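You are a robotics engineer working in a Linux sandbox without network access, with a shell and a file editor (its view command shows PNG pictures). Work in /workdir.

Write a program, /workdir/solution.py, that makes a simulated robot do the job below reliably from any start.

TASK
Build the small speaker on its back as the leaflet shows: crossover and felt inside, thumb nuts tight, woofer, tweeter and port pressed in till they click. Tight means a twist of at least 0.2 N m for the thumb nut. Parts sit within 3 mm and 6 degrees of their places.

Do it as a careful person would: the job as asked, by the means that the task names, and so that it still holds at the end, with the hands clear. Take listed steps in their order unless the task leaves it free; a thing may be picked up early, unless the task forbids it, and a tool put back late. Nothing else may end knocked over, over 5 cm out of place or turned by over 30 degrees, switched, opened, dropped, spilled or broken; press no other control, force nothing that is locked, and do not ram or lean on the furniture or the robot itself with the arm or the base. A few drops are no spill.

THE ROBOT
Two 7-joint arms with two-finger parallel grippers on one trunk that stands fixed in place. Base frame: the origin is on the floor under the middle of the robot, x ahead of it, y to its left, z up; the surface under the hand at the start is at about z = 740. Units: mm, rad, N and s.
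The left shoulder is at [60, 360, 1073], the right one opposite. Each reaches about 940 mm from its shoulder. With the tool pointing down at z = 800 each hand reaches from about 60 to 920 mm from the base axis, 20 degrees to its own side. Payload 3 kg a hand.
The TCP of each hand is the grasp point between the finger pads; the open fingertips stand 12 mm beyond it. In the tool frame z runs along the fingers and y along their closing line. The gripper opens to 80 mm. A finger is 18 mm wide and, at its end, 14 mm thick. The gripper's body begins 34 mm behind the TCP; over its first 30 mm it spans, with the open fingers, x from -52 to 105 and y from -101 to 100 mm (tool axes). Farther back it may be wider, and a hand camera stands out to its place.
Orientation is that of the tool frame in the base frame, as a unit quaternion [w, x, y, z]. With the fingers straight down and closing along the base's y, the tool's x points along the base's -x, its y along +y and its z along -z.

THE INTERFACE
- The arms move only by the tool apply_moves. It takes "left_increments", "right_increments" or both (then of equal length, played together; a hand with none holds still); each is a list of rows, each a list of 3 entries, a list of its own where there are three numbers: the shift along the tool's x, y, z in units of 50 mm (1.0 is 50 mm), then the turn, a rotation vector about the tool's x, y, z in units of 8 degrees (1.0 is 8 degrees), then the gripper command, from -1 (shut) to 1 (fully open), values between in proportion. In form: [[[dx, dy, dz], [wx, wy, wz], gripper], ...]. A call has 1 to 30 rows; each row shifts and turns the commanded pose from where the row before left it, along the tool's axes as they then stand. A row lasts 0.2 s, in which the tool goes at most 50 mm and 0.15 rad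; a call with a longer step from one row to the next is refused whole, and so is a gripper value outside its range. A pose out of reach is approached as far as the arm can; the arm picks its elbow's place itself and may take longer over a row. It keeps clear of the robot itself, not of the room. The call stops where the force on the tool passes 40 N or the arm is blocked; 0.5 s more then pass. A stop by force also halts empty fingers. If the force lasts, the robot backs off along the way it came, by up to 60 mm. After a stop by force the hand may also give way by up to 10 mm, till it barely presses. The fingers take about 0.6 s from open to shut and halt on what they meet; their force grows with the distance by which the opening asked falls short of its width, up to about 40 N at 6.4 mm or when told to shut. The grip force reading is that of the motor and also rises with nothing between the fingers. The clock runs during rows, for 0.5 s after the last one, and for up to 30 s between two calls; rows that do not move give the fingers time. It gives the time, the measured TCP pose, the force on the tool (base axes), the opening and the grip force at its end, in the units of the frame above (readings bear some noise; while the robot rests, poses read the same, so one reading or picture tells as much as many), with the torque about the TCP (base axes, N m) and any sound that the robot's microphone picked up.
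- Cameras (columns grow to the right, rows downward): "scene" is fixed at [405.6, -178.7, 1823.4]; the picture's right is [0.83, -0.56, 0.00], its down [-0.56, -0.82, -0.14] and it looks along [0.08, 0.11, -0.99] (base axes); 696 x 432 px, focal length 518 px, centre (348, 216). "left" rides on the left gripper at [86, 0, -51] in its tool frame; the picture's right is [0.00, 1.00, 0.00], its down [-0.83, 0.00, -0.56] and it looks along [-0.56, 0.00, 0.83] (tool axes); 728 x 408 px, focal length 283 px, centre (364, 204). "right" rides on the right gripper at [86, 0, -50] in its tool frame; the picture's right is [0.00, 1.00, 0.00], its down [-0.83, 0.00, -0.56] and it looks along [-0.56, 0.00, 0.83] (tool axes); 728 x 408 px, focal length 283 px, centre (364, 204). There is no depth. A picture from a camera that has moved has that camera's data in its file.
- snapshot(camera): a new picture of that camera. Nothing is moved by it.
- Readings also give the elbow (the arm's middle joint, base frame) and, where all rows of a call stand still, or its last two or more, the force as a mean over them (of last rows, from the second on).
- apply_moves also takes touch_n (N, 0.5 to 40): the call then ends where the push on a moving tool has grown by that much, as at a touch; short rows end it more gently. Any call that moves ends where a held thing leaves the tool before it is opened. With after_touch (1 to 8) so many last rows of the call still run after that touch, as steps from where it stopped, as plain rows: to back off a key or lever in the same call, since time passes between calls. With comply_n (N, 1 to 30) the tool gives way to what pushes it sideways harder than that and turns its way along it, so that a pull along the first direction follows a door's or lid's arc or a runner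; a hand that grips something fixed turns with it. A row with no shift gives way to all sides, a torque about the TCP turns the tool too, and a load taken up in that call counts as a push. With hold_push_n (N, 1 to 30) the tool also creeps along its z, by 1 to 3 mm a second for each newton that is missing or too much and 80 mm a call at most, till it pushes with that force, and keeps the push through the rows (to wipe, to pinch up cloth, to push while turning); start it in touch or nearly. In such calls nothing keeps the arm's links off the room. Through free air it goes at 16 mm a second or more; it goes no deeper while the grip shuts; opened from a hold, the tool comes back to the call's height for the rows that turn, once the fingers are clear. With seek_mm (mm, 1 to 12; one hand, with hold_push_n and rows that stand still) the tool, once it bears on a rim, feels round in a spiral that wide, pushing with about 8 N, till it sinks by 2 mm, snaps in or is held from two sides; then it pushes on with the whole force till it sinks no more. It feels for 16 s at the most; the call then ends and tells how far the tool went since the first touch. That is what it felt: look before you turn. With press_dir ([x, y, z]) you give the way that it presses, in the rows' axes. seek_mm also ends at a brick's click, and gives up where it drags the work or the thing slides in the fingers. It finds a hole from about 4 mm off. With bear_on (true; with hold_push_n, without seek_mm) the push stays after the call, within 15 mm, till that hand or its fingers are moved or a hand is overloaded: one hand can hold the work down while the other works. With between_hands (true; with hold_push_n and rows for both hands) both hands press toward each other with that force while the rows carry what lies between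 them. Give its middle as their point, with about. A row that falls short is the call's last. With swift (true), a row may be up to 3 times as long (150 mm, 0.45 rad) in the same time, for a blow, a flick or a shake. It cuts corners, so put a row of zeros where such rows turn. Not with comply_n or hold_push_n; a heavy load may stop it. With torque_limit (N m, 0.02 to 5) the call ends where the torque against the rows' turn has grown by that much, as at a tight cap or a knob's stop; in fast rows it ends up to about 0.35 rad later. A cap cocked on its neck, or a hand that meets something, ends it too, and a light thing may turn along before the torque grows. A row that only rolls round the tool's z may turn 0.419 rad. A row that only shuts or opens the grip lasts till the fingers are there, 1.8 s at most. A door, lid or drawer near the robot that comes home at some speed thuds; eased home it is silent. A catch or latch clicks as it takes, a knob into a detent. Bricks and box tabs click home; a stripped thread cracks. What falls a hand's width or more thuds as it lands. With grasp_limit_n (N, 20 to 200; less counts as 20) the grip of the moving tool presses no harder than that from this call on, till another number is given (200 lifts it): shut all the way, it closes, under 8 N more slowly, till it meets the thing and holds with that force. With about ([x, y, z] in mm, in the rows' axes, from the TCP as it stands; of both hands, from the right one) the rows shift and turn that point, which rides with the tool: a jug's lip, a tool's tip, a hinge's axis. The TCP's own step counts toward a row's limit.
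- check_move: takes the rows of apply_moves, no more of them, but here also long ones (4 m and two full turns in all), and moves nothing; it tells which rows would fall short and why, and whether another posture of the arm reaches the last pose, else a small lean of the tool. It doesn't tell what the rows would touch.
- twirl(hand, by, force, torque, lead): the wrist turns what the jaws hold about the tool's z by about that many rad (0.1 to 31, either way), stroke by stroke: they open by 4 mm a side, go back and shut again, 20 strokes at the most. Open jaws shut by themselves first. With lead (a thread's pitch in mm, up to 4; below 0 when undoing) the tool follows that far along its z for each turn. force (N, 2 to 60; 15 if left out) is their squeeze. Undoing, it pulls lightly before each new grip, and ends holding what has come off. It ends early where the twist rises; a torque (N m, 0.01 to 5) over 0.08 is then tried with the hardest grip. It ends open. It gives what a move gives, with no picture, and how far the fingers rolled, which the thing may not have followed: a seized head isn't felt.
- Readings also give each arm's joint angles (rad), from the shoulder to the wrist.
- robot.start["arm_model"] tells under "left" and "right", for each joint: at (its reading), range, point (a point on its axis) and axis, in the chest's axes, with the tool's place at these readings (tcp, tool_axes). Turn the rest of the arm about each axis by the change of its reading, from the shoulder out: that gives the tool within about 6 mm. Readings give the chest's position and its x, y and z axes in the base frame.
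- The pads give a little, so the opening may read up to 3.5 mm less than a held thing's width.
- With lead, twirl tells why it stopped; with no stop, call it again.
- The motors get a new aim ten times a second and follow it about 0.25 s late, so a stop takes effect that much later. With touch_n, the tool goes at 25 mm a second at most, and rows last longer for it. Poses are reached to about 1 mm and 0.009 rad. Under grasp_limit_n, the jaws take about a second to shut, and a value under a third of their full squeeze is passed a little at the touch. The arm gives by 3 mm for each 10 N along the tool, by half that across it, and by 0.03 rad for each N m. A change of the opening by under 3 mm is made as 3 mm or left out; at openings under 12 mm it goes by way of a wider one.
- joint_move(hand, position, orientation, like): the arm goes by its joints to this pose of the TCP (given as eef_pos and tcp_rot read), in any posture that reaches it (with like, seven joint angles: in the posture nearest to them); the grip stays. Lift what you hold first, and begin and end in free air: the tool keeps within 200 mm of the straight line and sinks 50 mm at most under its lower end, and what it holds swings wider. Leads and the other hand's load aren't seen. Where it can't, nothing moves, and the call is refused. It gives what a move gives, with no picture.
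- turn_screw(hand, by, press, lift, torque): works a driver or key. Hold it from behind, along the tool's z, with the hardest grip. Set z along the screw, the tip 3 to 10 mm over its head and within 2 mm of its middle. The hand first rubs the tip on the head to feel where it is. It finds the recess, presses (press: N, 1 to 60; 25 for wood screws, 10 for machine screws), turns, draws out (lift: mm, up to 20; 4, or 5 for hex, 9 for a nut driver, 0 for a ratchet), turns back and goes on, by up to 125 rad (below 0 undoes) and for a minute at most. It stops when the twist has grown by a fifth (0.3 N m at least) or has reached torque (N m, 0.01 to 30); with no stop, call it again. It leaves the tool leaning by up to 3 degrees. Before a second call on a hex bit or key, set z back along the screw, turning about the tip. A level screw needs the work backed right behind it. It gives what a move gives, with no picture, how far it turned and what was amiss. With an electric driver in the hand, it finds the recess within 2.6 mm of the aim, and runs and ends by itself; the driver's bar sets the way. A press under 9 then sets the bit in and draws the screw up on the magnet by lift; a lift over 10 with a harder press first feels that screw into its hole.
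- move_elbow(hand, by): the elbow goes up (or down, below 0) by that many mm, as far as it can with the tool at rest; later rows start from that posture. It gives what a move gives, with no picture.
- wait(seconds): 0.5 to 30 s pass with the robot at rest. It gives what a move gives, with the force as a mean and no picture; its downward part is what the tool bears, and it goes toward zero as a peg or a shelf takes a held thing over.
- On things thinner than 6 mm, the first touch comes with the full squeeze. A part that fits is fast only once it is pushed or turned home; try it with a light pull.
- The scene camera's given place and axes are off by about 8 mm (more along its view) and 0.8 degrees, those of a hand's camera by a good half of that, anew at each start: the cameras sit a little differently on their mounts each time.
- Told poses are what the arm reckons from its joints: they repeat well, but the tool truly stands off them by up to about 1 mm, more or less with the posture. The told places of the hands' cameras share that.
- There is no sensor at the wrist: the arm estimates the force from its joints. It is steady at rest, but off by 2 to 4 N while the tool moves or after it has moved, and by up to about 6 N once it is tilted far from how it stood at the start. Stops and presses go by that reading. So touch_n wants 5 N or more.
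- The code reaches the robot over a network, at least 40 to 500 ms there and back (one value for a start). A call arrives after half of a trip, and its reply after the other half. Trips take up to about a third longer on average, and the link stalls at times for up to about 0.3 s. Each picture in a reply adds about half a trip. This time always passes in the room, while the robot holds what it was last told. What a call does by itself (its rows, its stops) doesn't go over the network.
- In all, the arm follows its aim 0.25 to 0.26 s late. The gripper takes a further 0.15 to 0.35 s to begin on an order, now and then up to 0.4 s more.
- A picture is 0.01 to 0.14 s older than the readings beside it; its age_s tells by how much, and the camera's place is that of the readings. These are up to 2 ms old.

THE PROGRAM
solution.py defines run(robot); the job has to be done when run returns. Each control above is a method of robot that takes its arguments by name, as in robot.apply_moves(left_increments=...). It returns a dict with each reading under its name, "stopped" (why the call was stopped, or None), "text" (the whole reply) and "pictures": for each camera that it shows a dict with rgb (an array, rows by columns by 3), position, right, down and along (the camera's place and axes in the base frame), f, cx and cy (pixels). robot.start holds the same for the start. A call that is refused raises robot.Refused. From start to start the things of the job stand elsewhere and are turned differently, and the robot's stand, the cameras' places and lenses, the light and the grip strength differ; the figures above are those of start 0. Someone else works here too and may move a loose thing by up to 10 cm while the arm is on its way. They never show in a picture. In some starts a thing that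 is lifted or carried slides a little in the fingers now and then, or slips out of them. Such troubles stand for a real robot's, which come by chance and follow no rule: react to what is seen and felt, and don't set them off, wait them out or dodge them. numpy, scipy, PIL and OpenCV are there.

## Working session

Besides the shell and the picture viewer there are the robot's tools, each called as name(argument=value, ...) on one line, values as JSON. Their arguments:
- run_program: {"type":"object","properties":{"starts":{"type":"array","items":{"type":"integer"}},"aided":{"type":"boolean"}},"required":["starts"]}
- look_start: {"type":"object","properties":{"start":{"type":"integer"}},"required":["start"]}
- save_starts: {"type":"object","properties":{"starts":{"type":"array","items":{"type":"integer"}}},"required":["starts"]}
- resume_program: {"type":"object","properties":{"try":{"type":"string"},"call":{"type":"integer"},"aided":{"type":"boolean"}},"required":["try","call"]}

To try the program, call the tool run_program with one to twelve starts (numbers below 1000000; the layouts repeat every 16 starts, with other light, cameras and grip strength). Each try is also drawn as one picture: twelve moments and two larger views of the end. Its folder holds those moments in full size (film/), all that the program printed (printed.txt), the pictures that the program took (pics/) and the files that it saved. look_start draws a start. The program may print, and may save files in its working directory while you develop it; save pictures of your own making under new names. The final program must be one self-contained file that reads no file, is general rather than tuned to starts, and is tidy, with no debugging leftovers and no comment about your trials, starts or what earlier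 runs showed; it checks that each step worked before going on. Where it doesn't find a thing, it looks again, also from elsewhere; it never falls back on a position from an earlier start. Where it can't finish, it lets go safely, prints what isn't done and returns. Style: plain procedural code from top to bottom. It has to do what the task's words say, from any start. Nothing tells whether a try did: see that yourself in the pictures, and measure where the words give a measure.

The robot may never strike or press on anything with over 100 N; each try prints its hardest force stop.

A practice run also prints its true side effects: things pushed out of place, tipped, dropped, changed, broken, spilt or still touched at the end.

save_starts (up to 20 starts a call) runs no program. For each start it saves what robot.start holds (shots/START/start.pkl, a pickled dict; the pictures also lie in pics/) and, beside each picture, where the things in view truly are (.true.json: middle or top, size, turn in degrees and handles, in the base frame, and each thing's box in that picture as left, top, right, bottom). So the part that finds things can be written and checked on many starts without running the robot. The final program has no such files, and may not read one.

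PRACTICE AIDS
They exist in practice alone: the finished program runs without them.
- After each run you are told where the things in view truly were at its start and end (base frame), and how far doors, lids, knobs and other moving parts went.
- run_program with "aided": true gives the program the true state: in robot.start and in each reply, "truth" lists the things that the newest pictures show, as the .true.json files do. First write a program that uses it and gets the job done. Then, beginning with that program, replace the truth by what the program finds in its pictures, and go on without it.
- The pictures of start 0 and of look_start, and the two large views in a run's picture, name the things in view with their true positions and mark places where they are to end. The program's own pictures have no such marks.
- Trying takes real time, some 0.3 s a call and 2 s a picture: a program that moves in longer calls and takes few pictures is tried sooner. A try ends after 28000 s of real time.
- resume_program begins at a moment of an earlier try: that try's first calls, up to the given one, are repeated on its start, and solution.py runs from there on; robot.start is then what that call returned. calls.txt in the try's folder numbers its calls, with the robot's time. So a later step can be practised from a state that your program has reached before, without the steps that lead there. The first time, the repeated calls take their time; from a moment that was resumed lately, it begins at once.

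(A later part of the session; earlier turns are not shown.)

```bash
cd /workdir && ls && wc -l *.py && cat a_base.py
```

```text
__pycache__
a_base.py
aid.py
b_see.py
ba.py
build.sh
c_plan.py
d_work.py
data.py
det.py
e1.py
e2.py
e3.py
e4.py
head.py
lib.py
old
per.py
pics
plan.py
runs
shots
show.py
solution.py
start0
tmp
tools.py
vis.py
z_dev.py
   354 a_base.py
    64 aid.py
   254 b_see.py
    59 ba.py
   232 c_plan.py
   454 d_work.py
    17 data.py
    59 det.py
    46 e1.py
    16 e2.py
    27 e3.py
    26 e4.py
    61 head.py
    35 lib.py
   141 per.py
    61 plan.py
     9 show.py
  1190 solution.py
    18 tools.py
    65 vis.py
    58 z_dev.py
  3246 total
"""Builds the small speaker: crossover, felt, baffle, four thumb nuts, port, woofer and tweeter.

A pose is [x, y, z, yaw, lean along x, lean along y], in mm and degrees. For a hand it gives the TCP, with the
fingers straight down at no lean. For a thing it gives the middle of its foot, standing upright at no lean.
"""
from itertools import permutations

import cv2
import numpy as np
from scipy.optimize import least_squares
from scipy.spatial.transform import Rotation as Rot
import pickle  #dev
np.set_printoptions(precision=1, suppress=True, linewidth=200)  #dev

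TABLE = 740.0
DOWN = np.diag([-1.0, 1.0, -1.0])
SHOULDER = {'left': np.array([60.0, 360, 1073]), 'right': np.array([60.0, -360, 1073])}
PARK = {'left': [430, 380, 1050], 'right': [570, -370, 1030]}
CAM_AT = {'left': np.array([86.1, 0.1, -49.8]), 'right': np.array([86.1, -0.2, -50.8])}
CAM_AXES = Rot.from_euler('zy', [90, -34.12], degrees=True).as_matrix()

STATE = {}    # the robot, its last reply and the part in hand
AT = {}       # each hand's commanded pose
GAP = {}      # each hand's commanded opening
MOUNT = {}    # how each hand camera sits on its mount
TONE = {}     # each hand camera's black level and colour of the table
THINGS = []   # the speaker and all that is loose: name, pose x, and whether that pose is in doubt
FITTED = []   # names of the parts that are in the speaker
TURNED = {}   # how far the nut on each stud has been turned


# ---------------------------------------------------------------- shapes
# A shape is (x, y, half length in x, half length in y, corner radius); a solid adds its foot and top.

def disc(radius, x=0, y=0):
    return x, y, 0, 0, radius


BOX = (0, 0, 62, 98, 0)
STUDS = [(47, 83), (-47, -83), (-47, 83), (47, -83)]
SOLIDS = {
    'nut': [disc(12.3) + (0, 14)],
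    'port': [disc(15.5) + (28, 36), disc(10) + (0, 28)],
    'tweeter': [disc(21) + (16, 24), disc(14) + (0, 16)],
    'woofer': [disc(29) + (30, 38), disc(19.5) + (0, 30)],
    'crossover': [(0, 0, 35, 22, 0, 0, 1.6), disc(12) + (1.6, 28), (0, 17, 12, 3, 0, 1.6, 7), (0, -17, 12, 3, 0, 1.6, 7)],
    'felt': [(0, 0, 25, 30, 3, 0, 26)],
    'baffle': [BOX + (0, 9)],
    'cabinet': [BOX + (0, 12), (0, 104, 25, 6, 0, 20, 55)] + [(x, 0, 4, 98, 0, 0, 78) for x in (58, -58)]
    + [(0, y, 62, 4, 0, 0, 78) for y in (94, -94)] + [(*s, 6, 6, 0, 0, 78) for s in STUDS] + [disc(4, *s) + (78, 100) for s in STUDS],
    'rest': [(0, -21, 50, 61, 0, 0, 22)],
    'rack': [(0, 0, 95, 125, 0, 0, 22), (0, 33, 60, 62, 18, 22, 75), (0, 33, 0, 62, 22, 75, 119)],
    'leaflet': [(0, 123 + z * 0.113, 210, 123 - z * 0.464, 0, z - 3, z) for z in range(3, 265, 3)],
}

# Edges that show in a picture: shape, height, and the side of the shape on which they show.
ALL, NEAR, FAR = 0, 1, -1
HOLES = {'woofer': disc(24.4, 0, -44), 'port': disc(11.6, 0, 12.2), 'tweeter': disc(16.5, 0, 58)}
EDGES = {
    'nut': [(disc(12.3), 14, ALL), (disc(12.3), 1, NEAR), (disc(3.2), 14, ALL)],
    'port': [(disc(15.5), 36, ALL), (disc(15.5), 27.5, NEAR), (disc(9.7), 0, NEAR)],
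    'tweeter': [(disc(21), 23.5, FAR), (disc(21), 16, NEAR), (disc(15), 0, NEAR)],
    'woofer': [(disc(28.6), 38, FAR), (disc(29), 29.5, NEAR), (disc(24.3), 38, ALL), (disc(19.6), 37, ALL)],
    'crossover': [((0, 0, 35, 22, 0), 1.6, FAR), ((0, 0, 35, 22, 0), 0.5, NEAR), (disc(12.3), 27.4, ALL),
                  (disc(2.2, 27), 1, ALL), (disc(2.2, -27), 1, ALL)],
    'felt': [((0, 0, 27.2, 32.2, 0), 24.6, FAR), ((0, 0, 27.2, 32.2, 0), 1.2, NEAR)],
    'baffle': [(BOX, 9, FAR), (BOX, 0, NEAR)] + [(hole, z, side) for hole in HOLES.values() for z, side in ((9, NEAR), (0, FAR))],
    'cabinet': [(BOX, 77.6, ALL), (BOX, 2.4, NEAR), ((0, 0, 54, 90, 0), 77.6, ALL),
                (disc(4.5, 27, 46), 16, NEAR), (disc(4.5, -27, 46), 16, NEAR)],
}
WIRED_EDGES = EDGES['cabinet'][:3] + [((0, 46, 35, 22, 0), 17, ALL), (disc(12.3, 0, 46), 43.4, ALL)]

# Colours that tell a thing: tint, height, shape, band of distances from the shape's edge, weight.
LOOKS = {
    'nut': [('yellow', 14, disc(12), -7, 0, 0.7), ('yellow', 2, disc(10), -5, 0, 0.3), ('yellow', 10, disc(12), 5, 13, -1)],
    'port': [('red', 36, disc(15), -5, 0, 0.7), ('red', 10, disc(8), -9, 0, 0.3), ('red', 30, disc(15), 6, 16, -1)],
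    'tweeter': [('grey', 22, disc(20), -8, 0, 1), ('grey', 20, disc(21), 6, 16, -1)],
    'woofer': [('yellow', 38, disc(28), -4, 0, 0.5), ('yellow', 33, disc(18), -10, 0, 0.6),
               ('yellow', 38, disc(22), -2, 1, -0.1), ('yellow', 34, disc(29), 6, 16, -1)],
    'crossover': [('green', 1, (0, 0, 35, 22, 0), -8, 0, 1.5), ('green', 1, (0, 0, 35, 22, 0), 3, 11, -1)],
    'felt': [('white', z, (0, 0, 28, 33, 0), *band) for z in (0, 26) for band in ((-12, 0, 0.7), (3, 13, -0.7))],
    'baffle': [('grey', 9, BOX, -14, 0, 1), ('grey', 9, BOX, 4, 16, -0.6),
               ('grey', 4, disc(18, 0, -44), -99, 0, -0.2), ('grey', 9, disc(25, 0, -44), 1, 9, 0.1),
               ('grey', 4, disc(11, 0, 58), -99, 0, -0.1), ('grey', 9, disc(17, 0, 58), 1, 9, 0.1)],
    'cabinet': [('brown', z, BOX, *band) for z in (2, 78) for band in ((-12, 0, 0.8), (3, 15, -0.7))]
    + [('white', 16, disc(5, x, y), -9, 0, y / 400) for x in (27, -27) for y in (46, -46)],
    'rack': [('brown', 10, (0, 0, 95, 125, 0), -12, 0, 1.6), ('brown', 10, (0, 0, 95, 125, 0), 6, 20, -1.6)],
    'leaflet': [('white', 8, (0, 5, 206, 3, 0), -9, 0, 0.6), ('white', 0, (0, -12, 206, 8, 0), -9, 0, -0.6)]
    + [('white', z, (s * x, z * 0.577, 6, 6, 0), -9, 0, w) for z in (10, 60, 110) for s in (1, -1) for x, w in ((203, 0.1), (217, -0.1))],
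}

# The turn after which a thing looks the same again; round things are not listed.
PERIOD = {'crossover': 180, 'felt': 180, 'baffle': 360, 'cabinet': 360}

# Grips: height of the TCP over the foot for fitting, height of the gripped waist, opening, width held.
GRIPS = {'crossover': (30, 22, 45, 23.4), 'felt': (28, 15, 76, 55.0), 'baffle': (6, 6, 78, 60.6), 'nut': (14.5, 10, 45, 23.3),
         'port': (42, 32, 50, 29.1), 'woofer': (44, 34, 78, 56.4), 'tweeter': (30, 20, 62, 40.5)}

# Where each part's foot ends, in the cabinet's frame.
SEATS = {'crossover': (0, 46, 16), 'felt': (0, -44, 12), 'baffle': (0, 0, 78),
         'port': (0, 12.2, 59), 'woofer': (0, -44, 57), 'tweeter': (0, 58, 71)}

# How far one grasp can turn a fallen part back toward upright.
RIGHTING = 68


# ---------------------------------------------------------------- geometry

def turn(vector):
    return Rot.from_rotvec(np.radians(vector)).as_matrix()


def wrap(angle, period=360):
    return (angle + period / 2) % period - period / 2


def ramp(value, zero, one):
    return np.clip((value - zero) / (one - zero), 0, 1)


def unit(vectors):
    return vectors / (np.linalg.norm(vectors, axis=-1, keepdims=True) + 1e-9)


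def pose(position, yaw=0.0):
    return np.r_[position, yaw, 0, 0].astype(float)


def at_height(q, z):
    return np.r_[q[:2], z, q[3:]]


def tilt(q):
    return np.hypot(q[..., 4], q[..., 5])


def attitude(q):
    return turn(q[..., [5, 4, 3]] * [1, -1, 0]) @ turn(q[..., 3:4] * [0, 0, 1])


def axes(q):
    return attitude(q) @ DOWN


def as_pose(position, rotation, near):
    """The pose with this attitude whose yaw lies within half a turn of near."""
    up = rotation[..., 2]
    lean = -unit(up[..., :2]) * np.degrees(np.arctan2(np.hypot(up[..., :1], up[..., 1:2]), up[..., 2:]))
    upright = turn(lean[..., [1, 0, 0]] * [-1, 1, 0]) @ rotation
    yaw = near + wrap(np.degrees(np.arctan2(upright[..., 1, 0], upright[..., 0, 0])) - near)
    return np.concatenate([position, yaw[..., None], lean], -1)


def place(x, points):
    return np.asarray(points, float) @ attitude(x).T + x[:3]


def carried(q, before, after):
    """The pose q, taken along by something that moves from before to after."""
    spin = attitude(after) @ attitude(before).T
    position = after[..., :3] + (spin @ (q[..., :3, None] - before[:3, None]))[..., 0]
    return as_pose(position, spin @ attitude(q), q[..., 3] + after[..., 3] - before[3])


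def apart(a, b):
    return np.linalg.norm(a[..., :2] - b[..., :2], axis=-1)


def grid(x0, x1, y0, y1, z, step):
    return np.stack(np.meshgrid(np.arange(x0, x1, step), np.arange(y0, y1, step), [z], indexing='ij'), -1)[:, :, 0]


def contour(shape, z, step=3.0):
    """Points on the sides of a rectangle or a circle, and their outward normals."""
    x, y, hx, hy, r = shape
    if hx:
        points, normals = [], []
        for n, out, along in (((1, 0), hx, hy), ((-1, 0), hx, hy), ((0, 1), hy, hx), ((0, -1), hy, hx)):
            t = np.linspace(1.5 - along, along - 1.5, int(np.clip(2 * along / step, 2, 24)))
            points.append(np.multiply(n, out + r) + np.outer(t, (-n[1], n[0])))
            normals.append([n] * len(t))
        points, normals = np.vstack(points), np.vstack(normals)
    else:
        a = np.linspace(0, 2 * np.pi, int(np.clip(9 * r / step, 12, 48)), endpoint=False)
        normals = np.c_[np.cos(a), np.sin(a)]
        points = normals * r
    return np.c_[points + [x, y], np.full(len(points), z)], np.c_[normals, np.zeros(len(points))]


def rim(shape, z):
    """The corners of a polygon round a shape."""
    x, y, hx, hy, r = shape
    a = np.radians(np.arange(7.5, 360, 15))
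    return np.c_[x + np.sign(np.cos(a)) * hx + r * np.cos(a), y + np.sign(np.sin(a)) * hy + r * np.sin(a), np.full(24, z)]


def corners(name, x):
    return place(x, np.vstack([rim(s[:5], z) for s in SOLIDS[name] for z in s[5:]]))


def footprint(name, x):
    """The outline of each of a thing's solids seen from above, at the height of its top."""
    for s in SOLIDS[name]:
        points = place(x, np.vstack([rim(s[:5], z) for z in s[5:]]))
        hull = cv2.convexHull(points[:, :2].astype(np.float32))[:, 0]
        yield np.c_[hull, np.full(len(hull), points[:, 2].max())]


def outside(shape, points):
    """Level distance of points from a shape's edge, negative within it."""
    x, y, hx, hy, r = shape
    a, b = abs(points[..., 0] - x) - hx, abs(points[..., 1] - y) - hy
    return np.hypot(np.maximum(a, 0), np.maximum(b, 0)) + np.minimum(np.maximum(a, b), 0) - r


def cheapest(cost, low, high, count):
    """The row of numbers within bounds that costs least, by a random search that closes in."""
    dice = np.random.default_rng(0)
    choices = dice.uniform(low, high, (count, len(low)))
    for spread in 0.1, 0.07, 0.05, 0.03, 0.02, 0.01, 0.01:
        leaders = choices[np.argsort(cost(choices))[:20]]
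        followers = np.repeat(leaders, 15, 0) + dice.normal(0, spread, (300, len(low))) * np.subtract(high, low)
        choices = np.vstack([leaders, np.clip(followers, low, high)])
    return leaders[0]


# ---------------------------------------------------------------- moving

def other(hand):
    return 'left' if hand == 'right' else 'right'


def reading(hand, what):
    return STATE['reply'][f'{hand}_{what}']


def measured(hand):
    tool = Rot.from_quat(np.roll(reading(hand, 'tcp_rot'), -1)).as_matrix()
    return as_pose(np.array(reading(hand, 'eef_pos')), tool @ DOWN, AT[hand][3] if hand in AT else 0)


def play(hand, rows, **options):
    """Runs rows of (shift, turn) in mm and degrees; returns why they stopped, or None."""
    rows = [[[float(v) / 50 for v in shift], [float(v) / 8 for v in spin], GAP[hand] / 40 - 1] for shift, spin in rows]
    for i in range(0, len(rows), 30):
        STATE['reply'] = STATE['robot'].apply_moves(**{hand + '_increments': rows[i:i + 30]}, **options)
        trace(hand, len(rows), options)  #dev
        sounds = ' '.join(line for line in STATE['reply']['text'].split('\n') if line.startswith('heard'))
        STATE['clicked'] |= 'snap' in sounds or 'click' in sounds
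        if STATE['reply']['stopped']:
            break
    return STATE['reply']['stopped']


def arrive(hand, q, stopped):
    """Notes where the hand is after a move to q; returns why it didn't get there, or None."""
    off = np.linalg.norm(measured(hand)[:3] - q[:3]) > 4
    AT[hand] = measured(hand) if stopped or off else np.array(q, float)
    return stopped or ('out of reach' if off and 'out of reach' in STATE['reply']['text'] else None)


def go(hand, *path, step=40.0, **options):
    """Moves straight through the given poses; returns why it stopped, or None."""
    rows, a = [], AT[hand]
    for b in path:
        d = b - a
        n = max(1, int(np.ceil(max(np.linalg.norm(d[:3]) / step, (abs(d[3]) + tilt(d)) / 8))))
        for i in range(n):
            here, there = axes(a + d * i / n), axes(a + d * (i + 1) / n)
            rows.append((here.T @ d[:3] / n, np.degrees(Rot.from_matrix(here.T @ there).as_rotvec())))
        a = b
    return arrive(hand, a, play(hand, rows, **options))


def need(condition, trouble):
    if not condition:
        raise RuntimeError(trouble)


def move(hand, *path, **options):
    """A move that has to get through."""
    stopped = go(hand, *path, **options)
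    need(not stopped, f'a move of the {hand} hand ended early: {stopped}')


def wrist(q):
    return q[..., :3] - 207 * axes(q)[..., 2]


def bearing(hand, point):
    return np.degrees(np.arctan2(point[..., 1] - SHOULDER[hand][1], point[..., 0] - SHOULDER[hand][0]))


def travel(hand, *path):
    """Moves through free air, then brings the elbow back over the arm: it wanders aside, toward the wall."""
    move(hand, *path)
    q, joints = AT[hand], np.array(reading(hand, 'joint angles'))
    ahead = np.radians(bearing(hand, wrist(q))) * (1 if hand == 'right' else -1)
    if abs(joints[0] - ahead) > 0.2:
        joints[[0, 2]] = ahead, 0
        try:
            STATE['reply'] = STATE['robot'].joint_move(hand=hand, position=q[:3].tolist(), like=joints.tolist(),
                                                       orientation=np.roll(Rot.from_matrix(axes(q)).as_quat(), 1).tolist())
            trace(hand, 0, 'joint')  #dev
            need(not arrive(hand, q, STATE['reply']['stopped']), f'the {hand} elbow met something')
        except STATE['robot'].Refused as reason:
            print(f'The {hand} elbow stays as it is: {reason}')


def roll(hand, yaw, rate, **options):
    n = max(1, int(np.ceil(abs(yaw - AT[hand][3]) / rate)))
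    rows = [((0, 0, 0), (0, 0, (AT[hand][3] - yaw) / n))] * n
    return arrive(hand, np.r_[AT[hand][:3], yaw, AT[hand][4:]], play(hand, rows, **options))


def stay(hand, rows=1, **options):
    return play(hand, [((0, 0, 0), (0, 0, 0))] * rows, **options)


def grip(hand, gap):
    GAP[hand] = gap
    arrive(hand, AT[hand], stay(hand))
    return reading(hand, 'grip_width')


def lower(hand, z, touch=9):
    """Goes down gently as far as z or a touch; returns the height reached."""
    go(hand, at_height(AT[hand], z), step=5, touch_n=touch)
    return measured(hand)[2]


def descend(hand, z, slack=3):
    """Goes down to z. The force reading drifts, so a touch counts only when it comes twice at one height."""
    last = np.inf
    while lower(hand, z) > z + slack:
        touched = 'as was asked' in (STATE['reply']['stopped'] or '')
        need(touched and AT[hand][2] < last - 5, f"the {hand} hand did not get down: {STATE['reply']['stopped']}")
        last = AT[hand][2]
        move(hand, at_height(AT[hand], last + 4))


def rise(hand):
    """Goes straight up to where the hand and its load pass over everything but the leaflets."""
    z = 900 + 1.5 * tilt(AT[hand])
    if AT[hand][2] < z:
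        move(hand, at_height(AT[hand], z), step=20)


def park(hand):
    rise(hand)
    if np.linalg.norm(AT[hand] - pose(PARK[hand])) > 20:
        travel(hand, at_height(AT[hand], max(AT[hand][2], 1000)), pose(PARK[hand]))
```

```bash
cd /workdir && cat b_see.py
```

```text
# ---------------------------------------------------------------- cameras

def project(view, points):
    q = (points - view['p']) @ view['R']
    return q[..., :2] / np.maximum(q[..., 2:], 1.0) * view['f'] + view['c']


def sample(image, uv):
    flat = np.asarray(uv, np.float32).reshape(-1, 2)
    rows = np.zeros((-(-len(flat) // 1024) * 1024, 2), np.float32)
    rows[:len(flat)] = flat
    out = cv2.remap(image, rows.reshape(-1, 1024, 2), None, cv2.INTER_LINEAR, borderMode=cv2.BORDER_REPLICATE)
    return out.reshape((-1,) + image.shape[2:])[:len(flat)].reshape(uv.shape[:-1] + image.shape[2:])


def smooth(picture):
    return cv2.GaussianBlur(picture['rgb'].astype(np.float32), (0, 0), 0.8)


def edge_normals(view, points, tangents):
    uv = project(view, points)
    along = unit(project(view, points + 0.1 * tangents) - uv)
    return uv, along, along[..., ::-1] * [-1, 1]


def nearest_edges(view, points, tangents, span):
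    """The strongest edge within span pixels across each model point: its place, normal and weight."""
    uv, along, across = edge_normals(view, points, tangents)
    s = np.arange(-span - 1, span + 1.01, 0.25)
    line = uv[:, None] + across[:, None] * s[:, None]
    profile = sum(sample(view['image'], line + k * along[:, None]) for k in (-1, 0, 1)) / 3
    slope = np.linalg.norm(profile[:, 6:] - profile[:, :-6], axis=2)
    i = slope[:, 1:-1].argmax(1) + 1
    a, b, c = (slope[np.arange(len(uv)), i + k] for k in (-1, 0, 1))
    offset = s[i + 3] + np.clip((a - c) / np.minimum(a - 2 * b + c, -1e-6), -1, 1) / 8
    peak = (b >= a) & (b >= c) & (b > 5)
    return uv + across * offset[:, None], across, peak * np.minimum(b / 20, 1)


def mounted(hand, mount, picture):
    """A hand camera in its tool's frame."""
    skew = turn(mount[3:])
    return dict(p=skew @ (CAM_AT[hand] + mount[:3]), R=skew @ CAM_AXES, f=picture['f'],
                c=np.array([picture['cx'], picture['cy']]) - 0.5)


def calibrate(hand, pictures):
    """Finds how the camera sits on its mount from the edges of the wide open fingertips."""
    image = np.mean([smooth(p) for p in pictures], 0)
    sides = [((8.13, 2, 10.4), (8.13, 8.5, 10.4), 6), ((8.13, 9.45, 10.4), (8.13, 9.56, -5.35), 9),
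             ((8.13, 7.95, -5.35), (-8.13, 7.9, -5.35), 8), ((-8.13, 8, -5.35), (-8.13, 2, -5.35), 6)]
    points = np.vstack([a + np.outer(np.linspace(0.15, 0.85, n), np.subtract(b, a)) for a, b, n in sides]) + [0.6, 40, -0.5]
    tangents = np.vstack([[np.subtract(b, a) / 10] * n for a, b, n in sides])
    points, tangents = np.vstack([points, points * [1, -1, 1]]), np.vstack([tangents, tangents * [-1, 1, -1]])
    view = mounted(hand, np.zeros(6), pictures[0])
    light = np.log(cv2.GaussianBlur(image.mean(2), (0, 0), 1) + 10)
    slope = np.dstack([cv2.Sobel(light, -1, 1, 0), cv2.Sobel(light, -1, 0, 1)])
    steps = np.arange(-15, 15.1, 0.75)
    shifts = np.stack(np.meshgrid(steps, steps, steps), -1).reshape(-1, 1, 3)
    contrast = (sample(slope, project(view, points - shifts)) * edge_normals(view, points, tangents)[2]).sum(2)
    mount = np.r_[shifts[np.clip(contrast, -1, 1).mean(1).argmin(), 0], 0, 0, 0]
    for span in (3, 2, 1.5):
        uv, across, weight = nearest_edges(dict(mounted(hand, mount, pictures[0]), image=image), points, tangents, span)
        mount = least_squares(
            lambda m: np.r_[((project(mounted(hand, m, pictures[0]), points) - uv) * across).sum(1) * weight, m[3:] * 1.5],
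            mount, loss='cauchy', f_scale=0.5).x
    MOUNT[hand] = mount


def hide(view, points):
    """Marks the part of the picture that these points enclose as not to be used."""
    points = points[(points - view['p']) @ view['R'][:, 2] > 5]
    if len(points):
        cv2.fillConvexPoly(view['open'], cv2.convexHull(project(view, points).round().astype(np.int32)), 0)


def as_view(hand, picture, gap):
    """A picture with its camera's true place, the tool's pose, and the fingers masked out."""
    told = Rot.from_matrix(np.array([picture['right'], picture['down'], picture['along']]).T).as_matrix()
    tool = told @ CAM_AXES.T
    tcp = np.array(picture['position']) - tool @ CAM_AT[hand]
    view = dict(mounted(hand, MOUNT[hand], picture), image=smooth(picture), tcp=tcp, tool=tool)
    view['open'] = np.pad(np.ones(np.subtract(view['image'].shape[:2], 8), np.float32), 4)
    for side in (1, -1):
        for section in (((-1, 12), (16, 12), (16, -7), (-1, -7)), ((6, -5), (18, -5), (30, -28), (17, -28))):
            hide(view, np.array([[x, side * (gap / 2 + y), z] for x in (-12, 12) for y, z in section]))
    view.update(p=tcp + tool @ view['p'], R=tool @ view['R'])
    return view


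def log_colours(image, black):
    return np.log(np.maximum(image - black, 0) + 8).astype(np.float32)


def learn_tone(hand, views):
    black = 0.85 * np.percentile([v['image'][::2, ::2] for v in views], 0.2, axis=(0, 1, 2))
    top = grid(350, 800, -430, 150, TABLE, 10)
    seen = np.vstack([sample(v['image'], project(v, top))[sample(v['open'], project(v, top)) > 0.99] for v in views])
    seen = log_colours(seen, black)
    TONE[hand] = black, np.median(seen - seen[:, 1:2], 0) + np.median(seen[:, 1])


def add_tints(hand, view):
    """Adds a map for each tint, judged against the colour of the table."""
    colour = log_colours(view['image'], TONE[hand][0]) - TONE[hand][1]
    r, b, light = colour[..., 0] - colour[..., 1], colour[..., 2] - colour[..., 1], colour.mean(2)
    view.update(yellow=ramp(-b - np.maximum(r, 0), 0.2, 0.35) * ramp(r, -0.3, -0.15),
                red=ramp(r, 0.45, 0.65),
                green=ramp(-r - b, 0.15, 0.4) * ramp(-r, 0.3, 0.5),
                grey=ramp(b - r, 0.25, 0.4) * ramp(light, 0.15, -0.1) * ramp(r, -0.6, -0.45),
                white=ramp(b - r, 0.13, 0.23) * ramp(light, -0.4, -0.1) * ramp(b - r, 0.55, 0.45),
                brown=ramp(r + 0.55 * b, 0.05, 0.13) * ramp(r, 0.65, 0.45))
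    return view


def snap(hand):
    reply = STATE['robot'].snapshot(camera=hand)
    keep(hand, reply)  #dev
    return reply['pictures'][hand]


def look(hand):
    return add_tints(hand, as_view(hand, snap(hand), reading(hand, 'grip_width')))


# ---------------------------------------------------------------- finding things

def evidence(views, tint, points):
    """How much of a tint the views show at these points."""
    total = sum(sample(np.dstack([v[tint] * v['open'], v['open']]), project(v, points)) for v in views)
    return total[..., 0] / (total[..., 1] + 0.05)


def search(name, views, area, foot, yaws, step=2.0):
    """The pose in the area (x0, x1, y0, y1) at which the colours match the thing best, and a score near 1 for a match."""
    size = max(np.hypot(abs(s[0]) + s[2], abs(s[1]) + s[3]) + s[4] + far for _, _, s, _, far, _ in LOOKS[name])
    n = int(size / step) + 1
    border = n * step
    field = grid(area[0] - border, area[1] + border, area[2] - border, area[3] + border, foot, step)
    patch = grid(-border, border + 0.1, -border, border + 0.1, 0, step)
    maps = {(tint, z): evidence(views, tint, field + [0, 0, z]) for tint, z in {layer[:2] for layer in LOOKS[name]}}
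    best = (None, -np.inf)
    for yaw in yaws:
        local, kernels = patch @ turn([0, 0, yaw]), dict.fromkeys(maps, 0)
        for tint, z, shape, near, far, weight in LOOKS[name]:
            d = outside(shape, local)
            band = ramp(d, near - step / 2, near + step / 2) * ramp(d, far + step / 2, far - step / 2)
            kernels[tint, z] = kernels[tint, z] + weight * band / band.sum()
        score = sum(cv2.matchTemplate(maps[k], kernels[k].astype(np.float32), cv2.TM_CCORR) for k in maps)
        if score.max() > best[1]:
            i, j = np.unravel_index(score.argmax(), score.shape)
            best = pose(field[i + n, j + n], yaw), score.max()
    return best


def around(x, within):
    return x[0] - within, x[0] + within + 0.1, x[1] - within, x[1] + within + 0.1


def outline(name, x, view):
    """The points of a thing's edges that show in a view, in the thing's frame, and their tangents."""
    eye = (view['p'] - x[:3]) @ attitude(x)
    found = []
    for shape, z, side in WIRED_EDGES if name == 'cabinet' and 'crossover' in FITTED else EDGES[name]:
        points, normals = contour(shape, z)
        ray = unit(eye - points)
        shows = (side * (ray * normals).sum(1) >= 0) & (sample(view['open'], project(view, place(x, points))) > 0.99)
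        sight = points[:, None] + ray[:, None] * np.arange(2, 110, 2.0)[:, None]
        for s in SOLIDS[name] if name != 'baffle' else []:
            shows &= ~((outside(s[:5], sight) < -0.8) & (sight[..., 2] > s[5] + 0.8) & (sight[..., 2] < s[6] - 0.8)).any(1)
        found.append(np.c_[points, np.cross([0, 0, 1], normals)][shows])
    return np.hsplit(np.vstack(found), 2)


def fit(name, views, guess, spans=(5, 3, 2), loose=False):
    """Refines a thing's pose on its edges, with loose also its height and lean; returns it and the share of edges that match."""
    x = np.array(guess, float)
    free = np.eye(6)[[True, True, loose, name in PERIOD, loose, loose]]
    for span in spans:
        seen = [(view, *outline(name, x, view)) for view in views]
        seen = [(view, points, *nearest_edges(view, place(x, points), tangents @ attitude(x).T, span))
                for view, points, tangents in seen if len(points) >= 12]
        if not seen:
            return x, 0.0
        weight = np.hstack([edges[-1] for edges in seen])

        def miss(y):
            return np.hstack([((project(view, place(y, points)) - uv) * across).sum(1) for view, points, uv, across, _ in seen])

        x = x + least_squares(lambda d: np.r_[miss(x + d @ free) * weight, d * 0.1], np.zeros(len(free)), loss='cauchy', f_scale=span / 4).x @ free
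    return x, np.mean((abs(miss(x)) < 1.2) & (weight > 0.3))


def find(name, view, guess, within=24):
    """The pose of a thing that should be about at guess, or None."""
    yaws = guess[3] + np.arange(-30, 31, 3) if name in PERIOD else [guess[3]]
    rough, score = search(name, [view], around(guess, within), guess[2], yaws)
    stayed, moved = fit(name, [view], guess, (8, 5, 3, 2)), fit(name, [view], np.r_[rough[:4], guess[4:]])
    x, match = stayed if stayed[1] > moved[1] - 0.1 else moved
    note('find', name, x[:4], 'from guess', (x - guess)[:4], 'score %.2f match %.2f' % (score, match), 'err', off_truth(name, x))  #dev
    return x if match > 0.28 and score + match > 0.68 and apart(x, guess) < within - 2 else None


def flat_pose(name, views, guess):
    """The pose of a flat part that may lie at any height and somewhat aslant, and the share of its edges that match."""
    yaws = np.arange(0, PERIOD[name], 6)
    levels = [search(name, views, around(guess, 45), foot, yaws, 3) for foot in np.arange(TABLE, TABLE + 101, 11)]
    starts = [x + [0, 0, 0, 0, *lean] for x, _ in sorted(levels, key=lambda level: -level[1])[:3]
              for lean in ((0, 0), (13, 0), (-13, 0), (0, 13), (0, -13))]
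    return max((fit(name, views, x, (10, 6, 3, 2), loose=True) for x in starts), key=lambda result: result[1])


def round_pose(name, views, guess):
    """The pose of a round part that may lie any way up, in which it stays best within its colours in all views."""
    tints = {layer[0] for layer in LOOKS[name]} | ({'grey'} if name == 'woofer' else set())
    fields = []
    for view in views:
        shown = (np.max([view[tint] for tint in tints], 0) > 0.5).astype(np.uint8)
        shown = cv2.morphologyEx(shown, cv2.MORPH_CLOSE, np.ones((5, 5), np.uint8))
        fields.append(cv2.distanceTransform(1 - shown, cv2.DIST_L2, 3) - np.minimum(cv2.distanceTransform(shown, cv2.DIST_L2, 3), 2) / 4)
    middle = np.array([0, 0, max(s[6] for s in SOLIDS[name]) / 2])
    body = corners(name, pose(-middle))[::2]

    def poses(choices):
        return np.insert(choices, 3, 0, axis=-1)

    def cost(choices):
        points = choices[:, None, :3] + body @ attitude(poses(choices)).transpose(0, 2, 1)
        sunk = np.maximum(TABLE - points[..., 2].min(1), 0)
        return sum(sample(field, project(view, points)).mean(1) for view, field in zip(views, fields)) + sunk / 3

    best = np.r_[guess[:3] + middle, 0, 0]
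    for reach in ([35, 35, 45], [6, 6, 8]):
        best = cheapest(cost, np.r_[best[:3] - reach, -180, -180], np.r_[best[:3] + reach, 180, 180], 6000)
    x = poses(best)
    note('round pose', name, x, 'cost', cost(best[None]))  #dev
    return as_pose(place(x, -middle), attitude(x), 0)


def swivel(before, after, x, stud):
    """How far the speaker at x has turned clockwise about a stud between two views."""
    pivot = pose(place(x, (*stud, 87)))
    points = place(x, grid(-66, 66, -102, 102, 87, 1.5).reshape(-1, 3))
    points = points[abs(apart(points, pivot) - 70) < 40] - pivot[:3]

    def seen(view, angle):
        uv = project(view, place(pose(pivot[:3], -angle), points))
        return np.where(sample(view['open'], uv) > 0.99, np.log(sample(view['image'], uv).mean(1) + 10), np.nan)

    angles = np.arange(-4, 10, 0.5)
    changes = seen(before, 0) - np.array([seen(after, angle) for angle in angles])
    return angles[np.nanmean(abs(changes - np.nanmedian(changes, 1, keepdims=True)), 1).argmin()]
```

```bash
cd /workdir && cat c_plan.py
```

```text
# ---------------------------------------------------------------- planning

def named(*names):
    return [t for t in THINGS if t['name'] in names]


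def without(thing, things):
    return [t for t in things if t is not thing]


def small_parts():
    return named('crossover', 'felt', 'nut', 'port', 'woofer', 'tweeter')


def big_things():
    return named('cabinet', 'baffle', 'rest', 'rack', 'leaflet')


def speaker():
    return named('cabinet')[0]


def on_speaker(point, yaw=0):
    """A pose given in the cabinet's frame."""
    return pose(place(speaker()['x'], point), speaker()['x'][3] + yaw)


def gap_to(thing, points):
    """Level distance of points from a thing."""
    local = (points[..., :3] - thing['x'][:3]) @ turn([0, 0, thing['x'][3]])
    return np.min([outside(s[:5], local) for s in SOLIDS[thing['name']][:2]], 0)


def in_cabinet(thing):
    return gap_to(speaker(), thing['x']) < -8 and thing['x'][2] < TABLE + 50


def distance_field(things, centre, half):
    """Signed distances from the things, in 3 mm cells over a square of the table."""
    origin = np.r_[centre[:2] - half, TABLE]
    heights = np.full((int(half / 1.5) + 1,) * 2, -99, np.float32)
    tops = [top - origin for t in things for top in footprint(t['name'], t['x'])]
    for top in sorted(tops, key=lambda points: points[0, 2]):
        cv2.fillPoly(heights, [(top[:, 1::-1] / 3 * 16).round().astype(np.int32)], top[0, 2], shift=4)
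    layers = []
    for z in range(0, 291, 3):
        solid = (heights > z).astype(np.uint8)
        level = cv2.distanceTransform(1 - solid, cv2.DIST_L2, 3) - cv2.distanceTransform(solid, cv2.DIST_L2, 3)
        level = 3 * np.clip(level, -30, 30) + 1.5 * solid
        layers.append(np.where(solid, np.maximum(level, z - heights), np.minimum(level - 1, z - heights)))
    return np.dstack(layers), origin


def hand_points(gap):
    """Points on the fingers and on the body of a hand, in the tool's frame."""
    fingers = [((0, s * (gap + thick) / 2, 9, thick / 2, 0), z) for s in (1, -1) for thick, z in ((15, 12), (17, 2), (21, -8), (26, -20))]
    palm = [((0, 0, half, 100, 0), z) for half, z in ((15, -34), (18, -44), (21, -58), (26, -80))]
    camera = [((-40, 0, 13, 17, 0), -45), ((-40, 0, 13, 17, 0), -70), ((66, 0, 37, 17, 0), -44), ((73, 0, 45, 17, 0), -64), ((73, 0, 45, 17, 0), -88)]
    wrist = [(disc(48), z) for z in (-105, -135, -170, -205)]
    return [np.vstack([contour(shape, z, step)[0] for shape, z in part]) for part, step in ((fingers, 6), (palm + camera + wrist, 12))]


def forearm_points(hand, poses):
    """The middles of balls, 50 mm in radius, that fill the forearm's end. It bulges toward the other arm,
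    but where the fingers point along the forearm the bulge may swing round, and is taken to hang down."""
    z, joint = axes(poses)[..., 2], wrist(poses)
    along = unit((joint - SHOULDER[hand]) * [1, 1, 0])
    for _ in range(3):
        out = unit(along - z * (along * z).sum(1, keepdims=True))
        arm = joint - 88 * out - SHOULDER[hand]
        length = np.linalg.norm(arm, axis=1, keepdims=True)
        pitch = np.arcsin(arm[:, 2:] / length) - np.arccos(np.minimum((length ** 2 + 47600) / (786 * length), 1)) - 0.21
        along = unit(arm * [1, 1, 0]) * np.cos(pitch) + [0, 0, 1] * np.sin(pitch)
    in_line = ramp((along * z).sum(1, keepdims=True), 0.9, 0.96)
    bulge = unit(np.cross(z, out) * (1 if hand == 'left' else -1) + 2 * in_line * unit(z * z[:, 2:] - [0, 0, 1]))
    return np.stack([SHOULDER[hand] + arm + bulge * aside - along * back for aside, back in ((0, 0), (45, 0), (85, 0), (65, 80))], 1)


def clearance(field, hand, poses, gap):
    """How far hand and forearm stay from the things at each pose, and all but the fingers from the table."""
    distances, origin = field

    def distance(points):
        cells = np.clip((points - origin) / 3 + 0.5, 0, np.subtract(distances.shape, 1)).astype(int)
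        return distances[cells[..., 0], cells[..., 1], cells[..., 2]].min(1)

    fingers, body = (poses[:, None, :3] + points @ axes(poses).transpose(0, 2, 1) for points in hand_points(gap))
    forearm = forearm_points(hand, poses)
    return np.min([distance(fingers), distance(body), distance(forearm) - 55, forearm[..., 2].min(1) - TABLE - 55,
                   2 * (body[..., 2].min(1) - TABLE - 3)], 0)


def stretch(hand, q):
    """The distance from the shoulder to the wrist, and how far the hand is rolled."""
    arm = ((q[..., :3] - SHOULDER[hand])[..., None] * axes(q)).sum(-2) - [0, 0, 207]
    rough = q[..., 3] - bearing(hand, q)
    return (np.hypot(arm[..., 2], np.hypot(arm[..., 0], arm[..., 1]) - 88),
            rough + wrap(np.degrees(np.arctan2(-arm[..., 1], -arm[..., 0])) - rough))


def strain(hand, q):
    """A cost for poses near the arm's limits, over 50 beyond them.
    The arm also has to stay off the parked hand, and the right one off the wall."""
    length, rolled = stretch(hand, q)
    if hand == 'left':
        beyond = np.maximum(-204 - rolled, rolled - 112)
    else:
        beyond = np.max([-112 - rolled, q[..., 3] - np.minimum(115, 250 + q[..., 1] / 2), -450 - wrist(q)[..., 1]], 0)
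    arm = np.linspace((wrist(q) + SHOULDER[hand]) / 2, wrist(q), 4)
    beyond = np.max([beyond, length - 715, 210 - apart(arm, np.array(PARK[other(hand)])).min(0)], 0)
    return np.maximum(length - 698, 0) / 4 + abs(rolled) / 100 + (beyond > 0) * (50 + beyond)


def worth_of(room):
    return np.minimum(2 * room, 4 + 0.6 * np.minimum(room, 12))


def fitting_grasp(thing, things):
    """The best upright grasp by the right hand from which the part can be fitted: worth, hand, pose, clearance."""
    name, x = thing['name'], thing['x']
    height, _, gap, _ = GRIPS[name]
    yaws = x[3] + 90 + np.arange(-720, 720, 90 if name == 'crossover' else 180) if name in PERIOD else np.arange(-120, 120, 5)
    poses = np.array([pose(x[:3] + [0, 0, height], yaw) for yaw in yaws])
    room = clearance(distance_field(without(thing, things), x, 180), 'right', poses, gap)
    worth = worth_of(room) - strain('right', poses)
    return worth.max(), 'right', poses[worth.argmax()], room[worth.argmax()]


def slanted_poses(thing, choices):
    """Grasps for choices of yaw, lean ahead, lean aside and shift off the middle, and a cost for each.
    The choices tell how the hand stands once the part is turned upright."""
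    name, x = thing['name'], thing['x']
    yaw, lean, cant, shift = choices.T
    ahead = np.c_[np.cos(np.radians(yaw)), np.sin(np.radians(yaw))]
    poses = np.c_[ahead * shift[:, None], np.zeros(len(yaw)), yaw, ahead * lean[:, None] + ahead[:, ::-1] * [-1, 1] * cant[:, None]]
    poses = carried(poses, np.zeros(6), np.r_[place(x, (0, 0, GRIPS[name][1])), 0, x[4:] - righted(thing)[4:]])
    tools = axes(poses)
    poses[:, :3] -= tools[:, :, 2] * (4 + tilt(poses)[:, None] / 16)
    lowest = poses[:, 2] + (tools[:, 2] @ hand_points(GRIPS[name][2])[0].T).min(1)
    lift = np.maximum(0, corners(name, x)[:, 2].min() + 2.5 - lowest)
    poses[:, 2] = np.maximum(poses[:, 2] + lift, (TABLE + 49) * in_cabinet(thing))
    askew = abs(wrap(yaw - x[3], 90)) if name == 'felt' else 0
    return poses, np.maximum(abs(lean), tilt(poses)) / 10 + abs(cant) / 4 + abs(shift) / 12 + lift / 3 + askew / 6 + 50 * (askew > 20)


def any_grasp(thing, things):
    """The best grasp by either hand at any slant, to put a part somewhere handier: worth, hand, pose, clearance."""
    field = distance_field(without(thing, things), thing['x'], 330)
    gap, shift = GRIPS[thing['name']][2], 22 * (thing['name'] == 'felt')
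    back, forth = (45, 24) if tilt(thing['x']) > 20 else (60, 28)
    best = []
    for hand in SHOULDER:
        def cost(choices):
            poses, costs = slanted_poses(thing, choices)
            costs = costs + strain(hand, poses) + 500
            likely = np.argsort(costs)[:max(60, (costs < 550).sum())][:2000]
            costs[likely] -= worth_of(clearance(field, hand, poses[likely], gap)) + 500
            return costs

        choice = cheapest(cost, [-245, -back, -12, -shift], [120, forth, 12, shift], 4000)[None]
        poses = slanted_poses(thing, choice)[0]
        best.append((-cost(choice)[0], hand, poses[0], clearance(field, hand, poses, gap)[0]))
    return max(best, key=lambda grasp: grasp[0])


def righted(thing):
    """A part's pose on the table when it has been turned upright as far as one grasp can."""
    x = thing['x']
    x = np.r_[x[:4], x[4:] * max(0, 1 - RIGHTING / max(tilt(x), 1))]
    return at_height(x, x[2] + TABLE - corners(thing['name'], x)[:, 2].min())


def free_spot(thing, hand, grasp, things):
    """The hand's pose that sets a part down in the clear, within the right hand's reach."""
    spots = grid(400, 720, -400, 170, TABLE, 15).reshape(-1, 3)
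    space = np.min([gap_to(t, spots) - 40 * (t['name'] in ('cabinet', 'rack', 'leaflet')) for t in things], 0)
    fitting = np.c_[spots + [0, 0, 20], np.zeros((len(spots), 3))]
    base = np.minimum(space, 75) - apart(spots, thing['x']) / 25 - np.maximum(stretch('right', fitting)[0] - 670, 0)
    field = distance_field(things, np.array([560, -110]), 450)
    grasp = carried(grasp, thing['x'], righted(thing))
    best = []
    for angle in range(-90, 91, 15):
        poses = carried(grasp, pose([*thing['x'][:2], TABLE]), np.c_[spots, np.tile([angle, 0, 0], (len(spots), 1))])
        cramped = np.maximum(380 + 2.5 * tilt(grasp) - stretch(hand, poses)[0], 0) / 3
        worth = base - 5 * strain(hand, poses) - cramped - abs(angle) / 30
        likely = np.argsort(-worth)[:100]
        worth = worth[likely] + 4 * np.minimum(clearance(field, hand, poses[likely], GRIPS[thing['name']][2]), 14)
        best.append((worth.max(), poses[likely[worth.argmax()]]))
    return max(best, key=lambda spot: spot[0])[1]


def way_round(hand, start, end):
    """The poses through which to carry a part so that it passes over the speaker as little as can be."""
    x = speaker()['x']
    level = ((end[:3] - x[:3]) @ attitude(x))[1]
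    stops = [place(x, (side, along, 0)) for side in (105, -105) for along in (140, level, -140)]
    stops = [q for q in (np.r_[stop[:2], end[2:]] for stop in stops) if strain(hand, q) < 50]

    def cost(way):
        legs = zip([start, *way], [*way, end])
        return sum(15 + apart(a, b) * (1 + 12 * np.mean(gap_to(speaker(), np.linspace(a, b, 40)) < 20)) for a, b in legs)

    return [*min((way for n in range(4) for way in permutations(stops, n)), key=cost), end]


def sweep(cabinet, goal):
    return [dict(name='cabinet', x=x) for x in np.linspace(cabinet['x'], goal, 5)]


def cabinet_goal():
    """Where the cabinet should stand, so that its studs are in reach and no part is stuck behind it,
    and the parts that are in the way of that."""
    cabinet = speaker()
    fixed = without(cabinet, big_things())
    stuck = [t for t in small_parts() if fitting_grasp(t, big_things())[0] < 4 and any_grasp(t, big_things())[3] < 5]
    options = []
    for back, aside in [(0, 0)] + [(back, aside) for back in range(25, 176, 25) for aside in (0, -30, 30)]:
        goal = cabinet['x'] + pose([-back, aside, 0])
        way = sweep(cabinet, goal)
        studs = np.array([pose(place(goal, (*s, 100))) for s in STUDS])
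        bumps = back and any(gap_to(t, place(w['x'], contour(BOX, 0)[0])).min() < 8 for t in fixed for w in way)
        in_way = [t for t in small_parts() if back and min(gap_to(w, t['x']) for w in way) < min(65, gap_to(cabinet, t['x']) - 5)]
        cost = back / 40 + abs(aside) / 40 + 2 * len(in_way) + 3 * (back > 0) + max(0, stretch('right', studs)[0].max() - 690)
        options.append((cost + 500 * bumps + 30 * sum(any(t is s for s in stuck) for t in in_way), goal, in_way))
    best = (np.inf,)
    for cost, goal, in_way in sorted(options, key=lambda option: option[0])[:10]:
        if cost < best[0]:
            cost += sum(25 for t in stuck if any_grasp(t, fixed + [dict(name='cabinet', x=goal)])[3] < 5)
            best = min(best, (cost, goal, in_way), key=lambda option: option[0])
    return best[1:]
```

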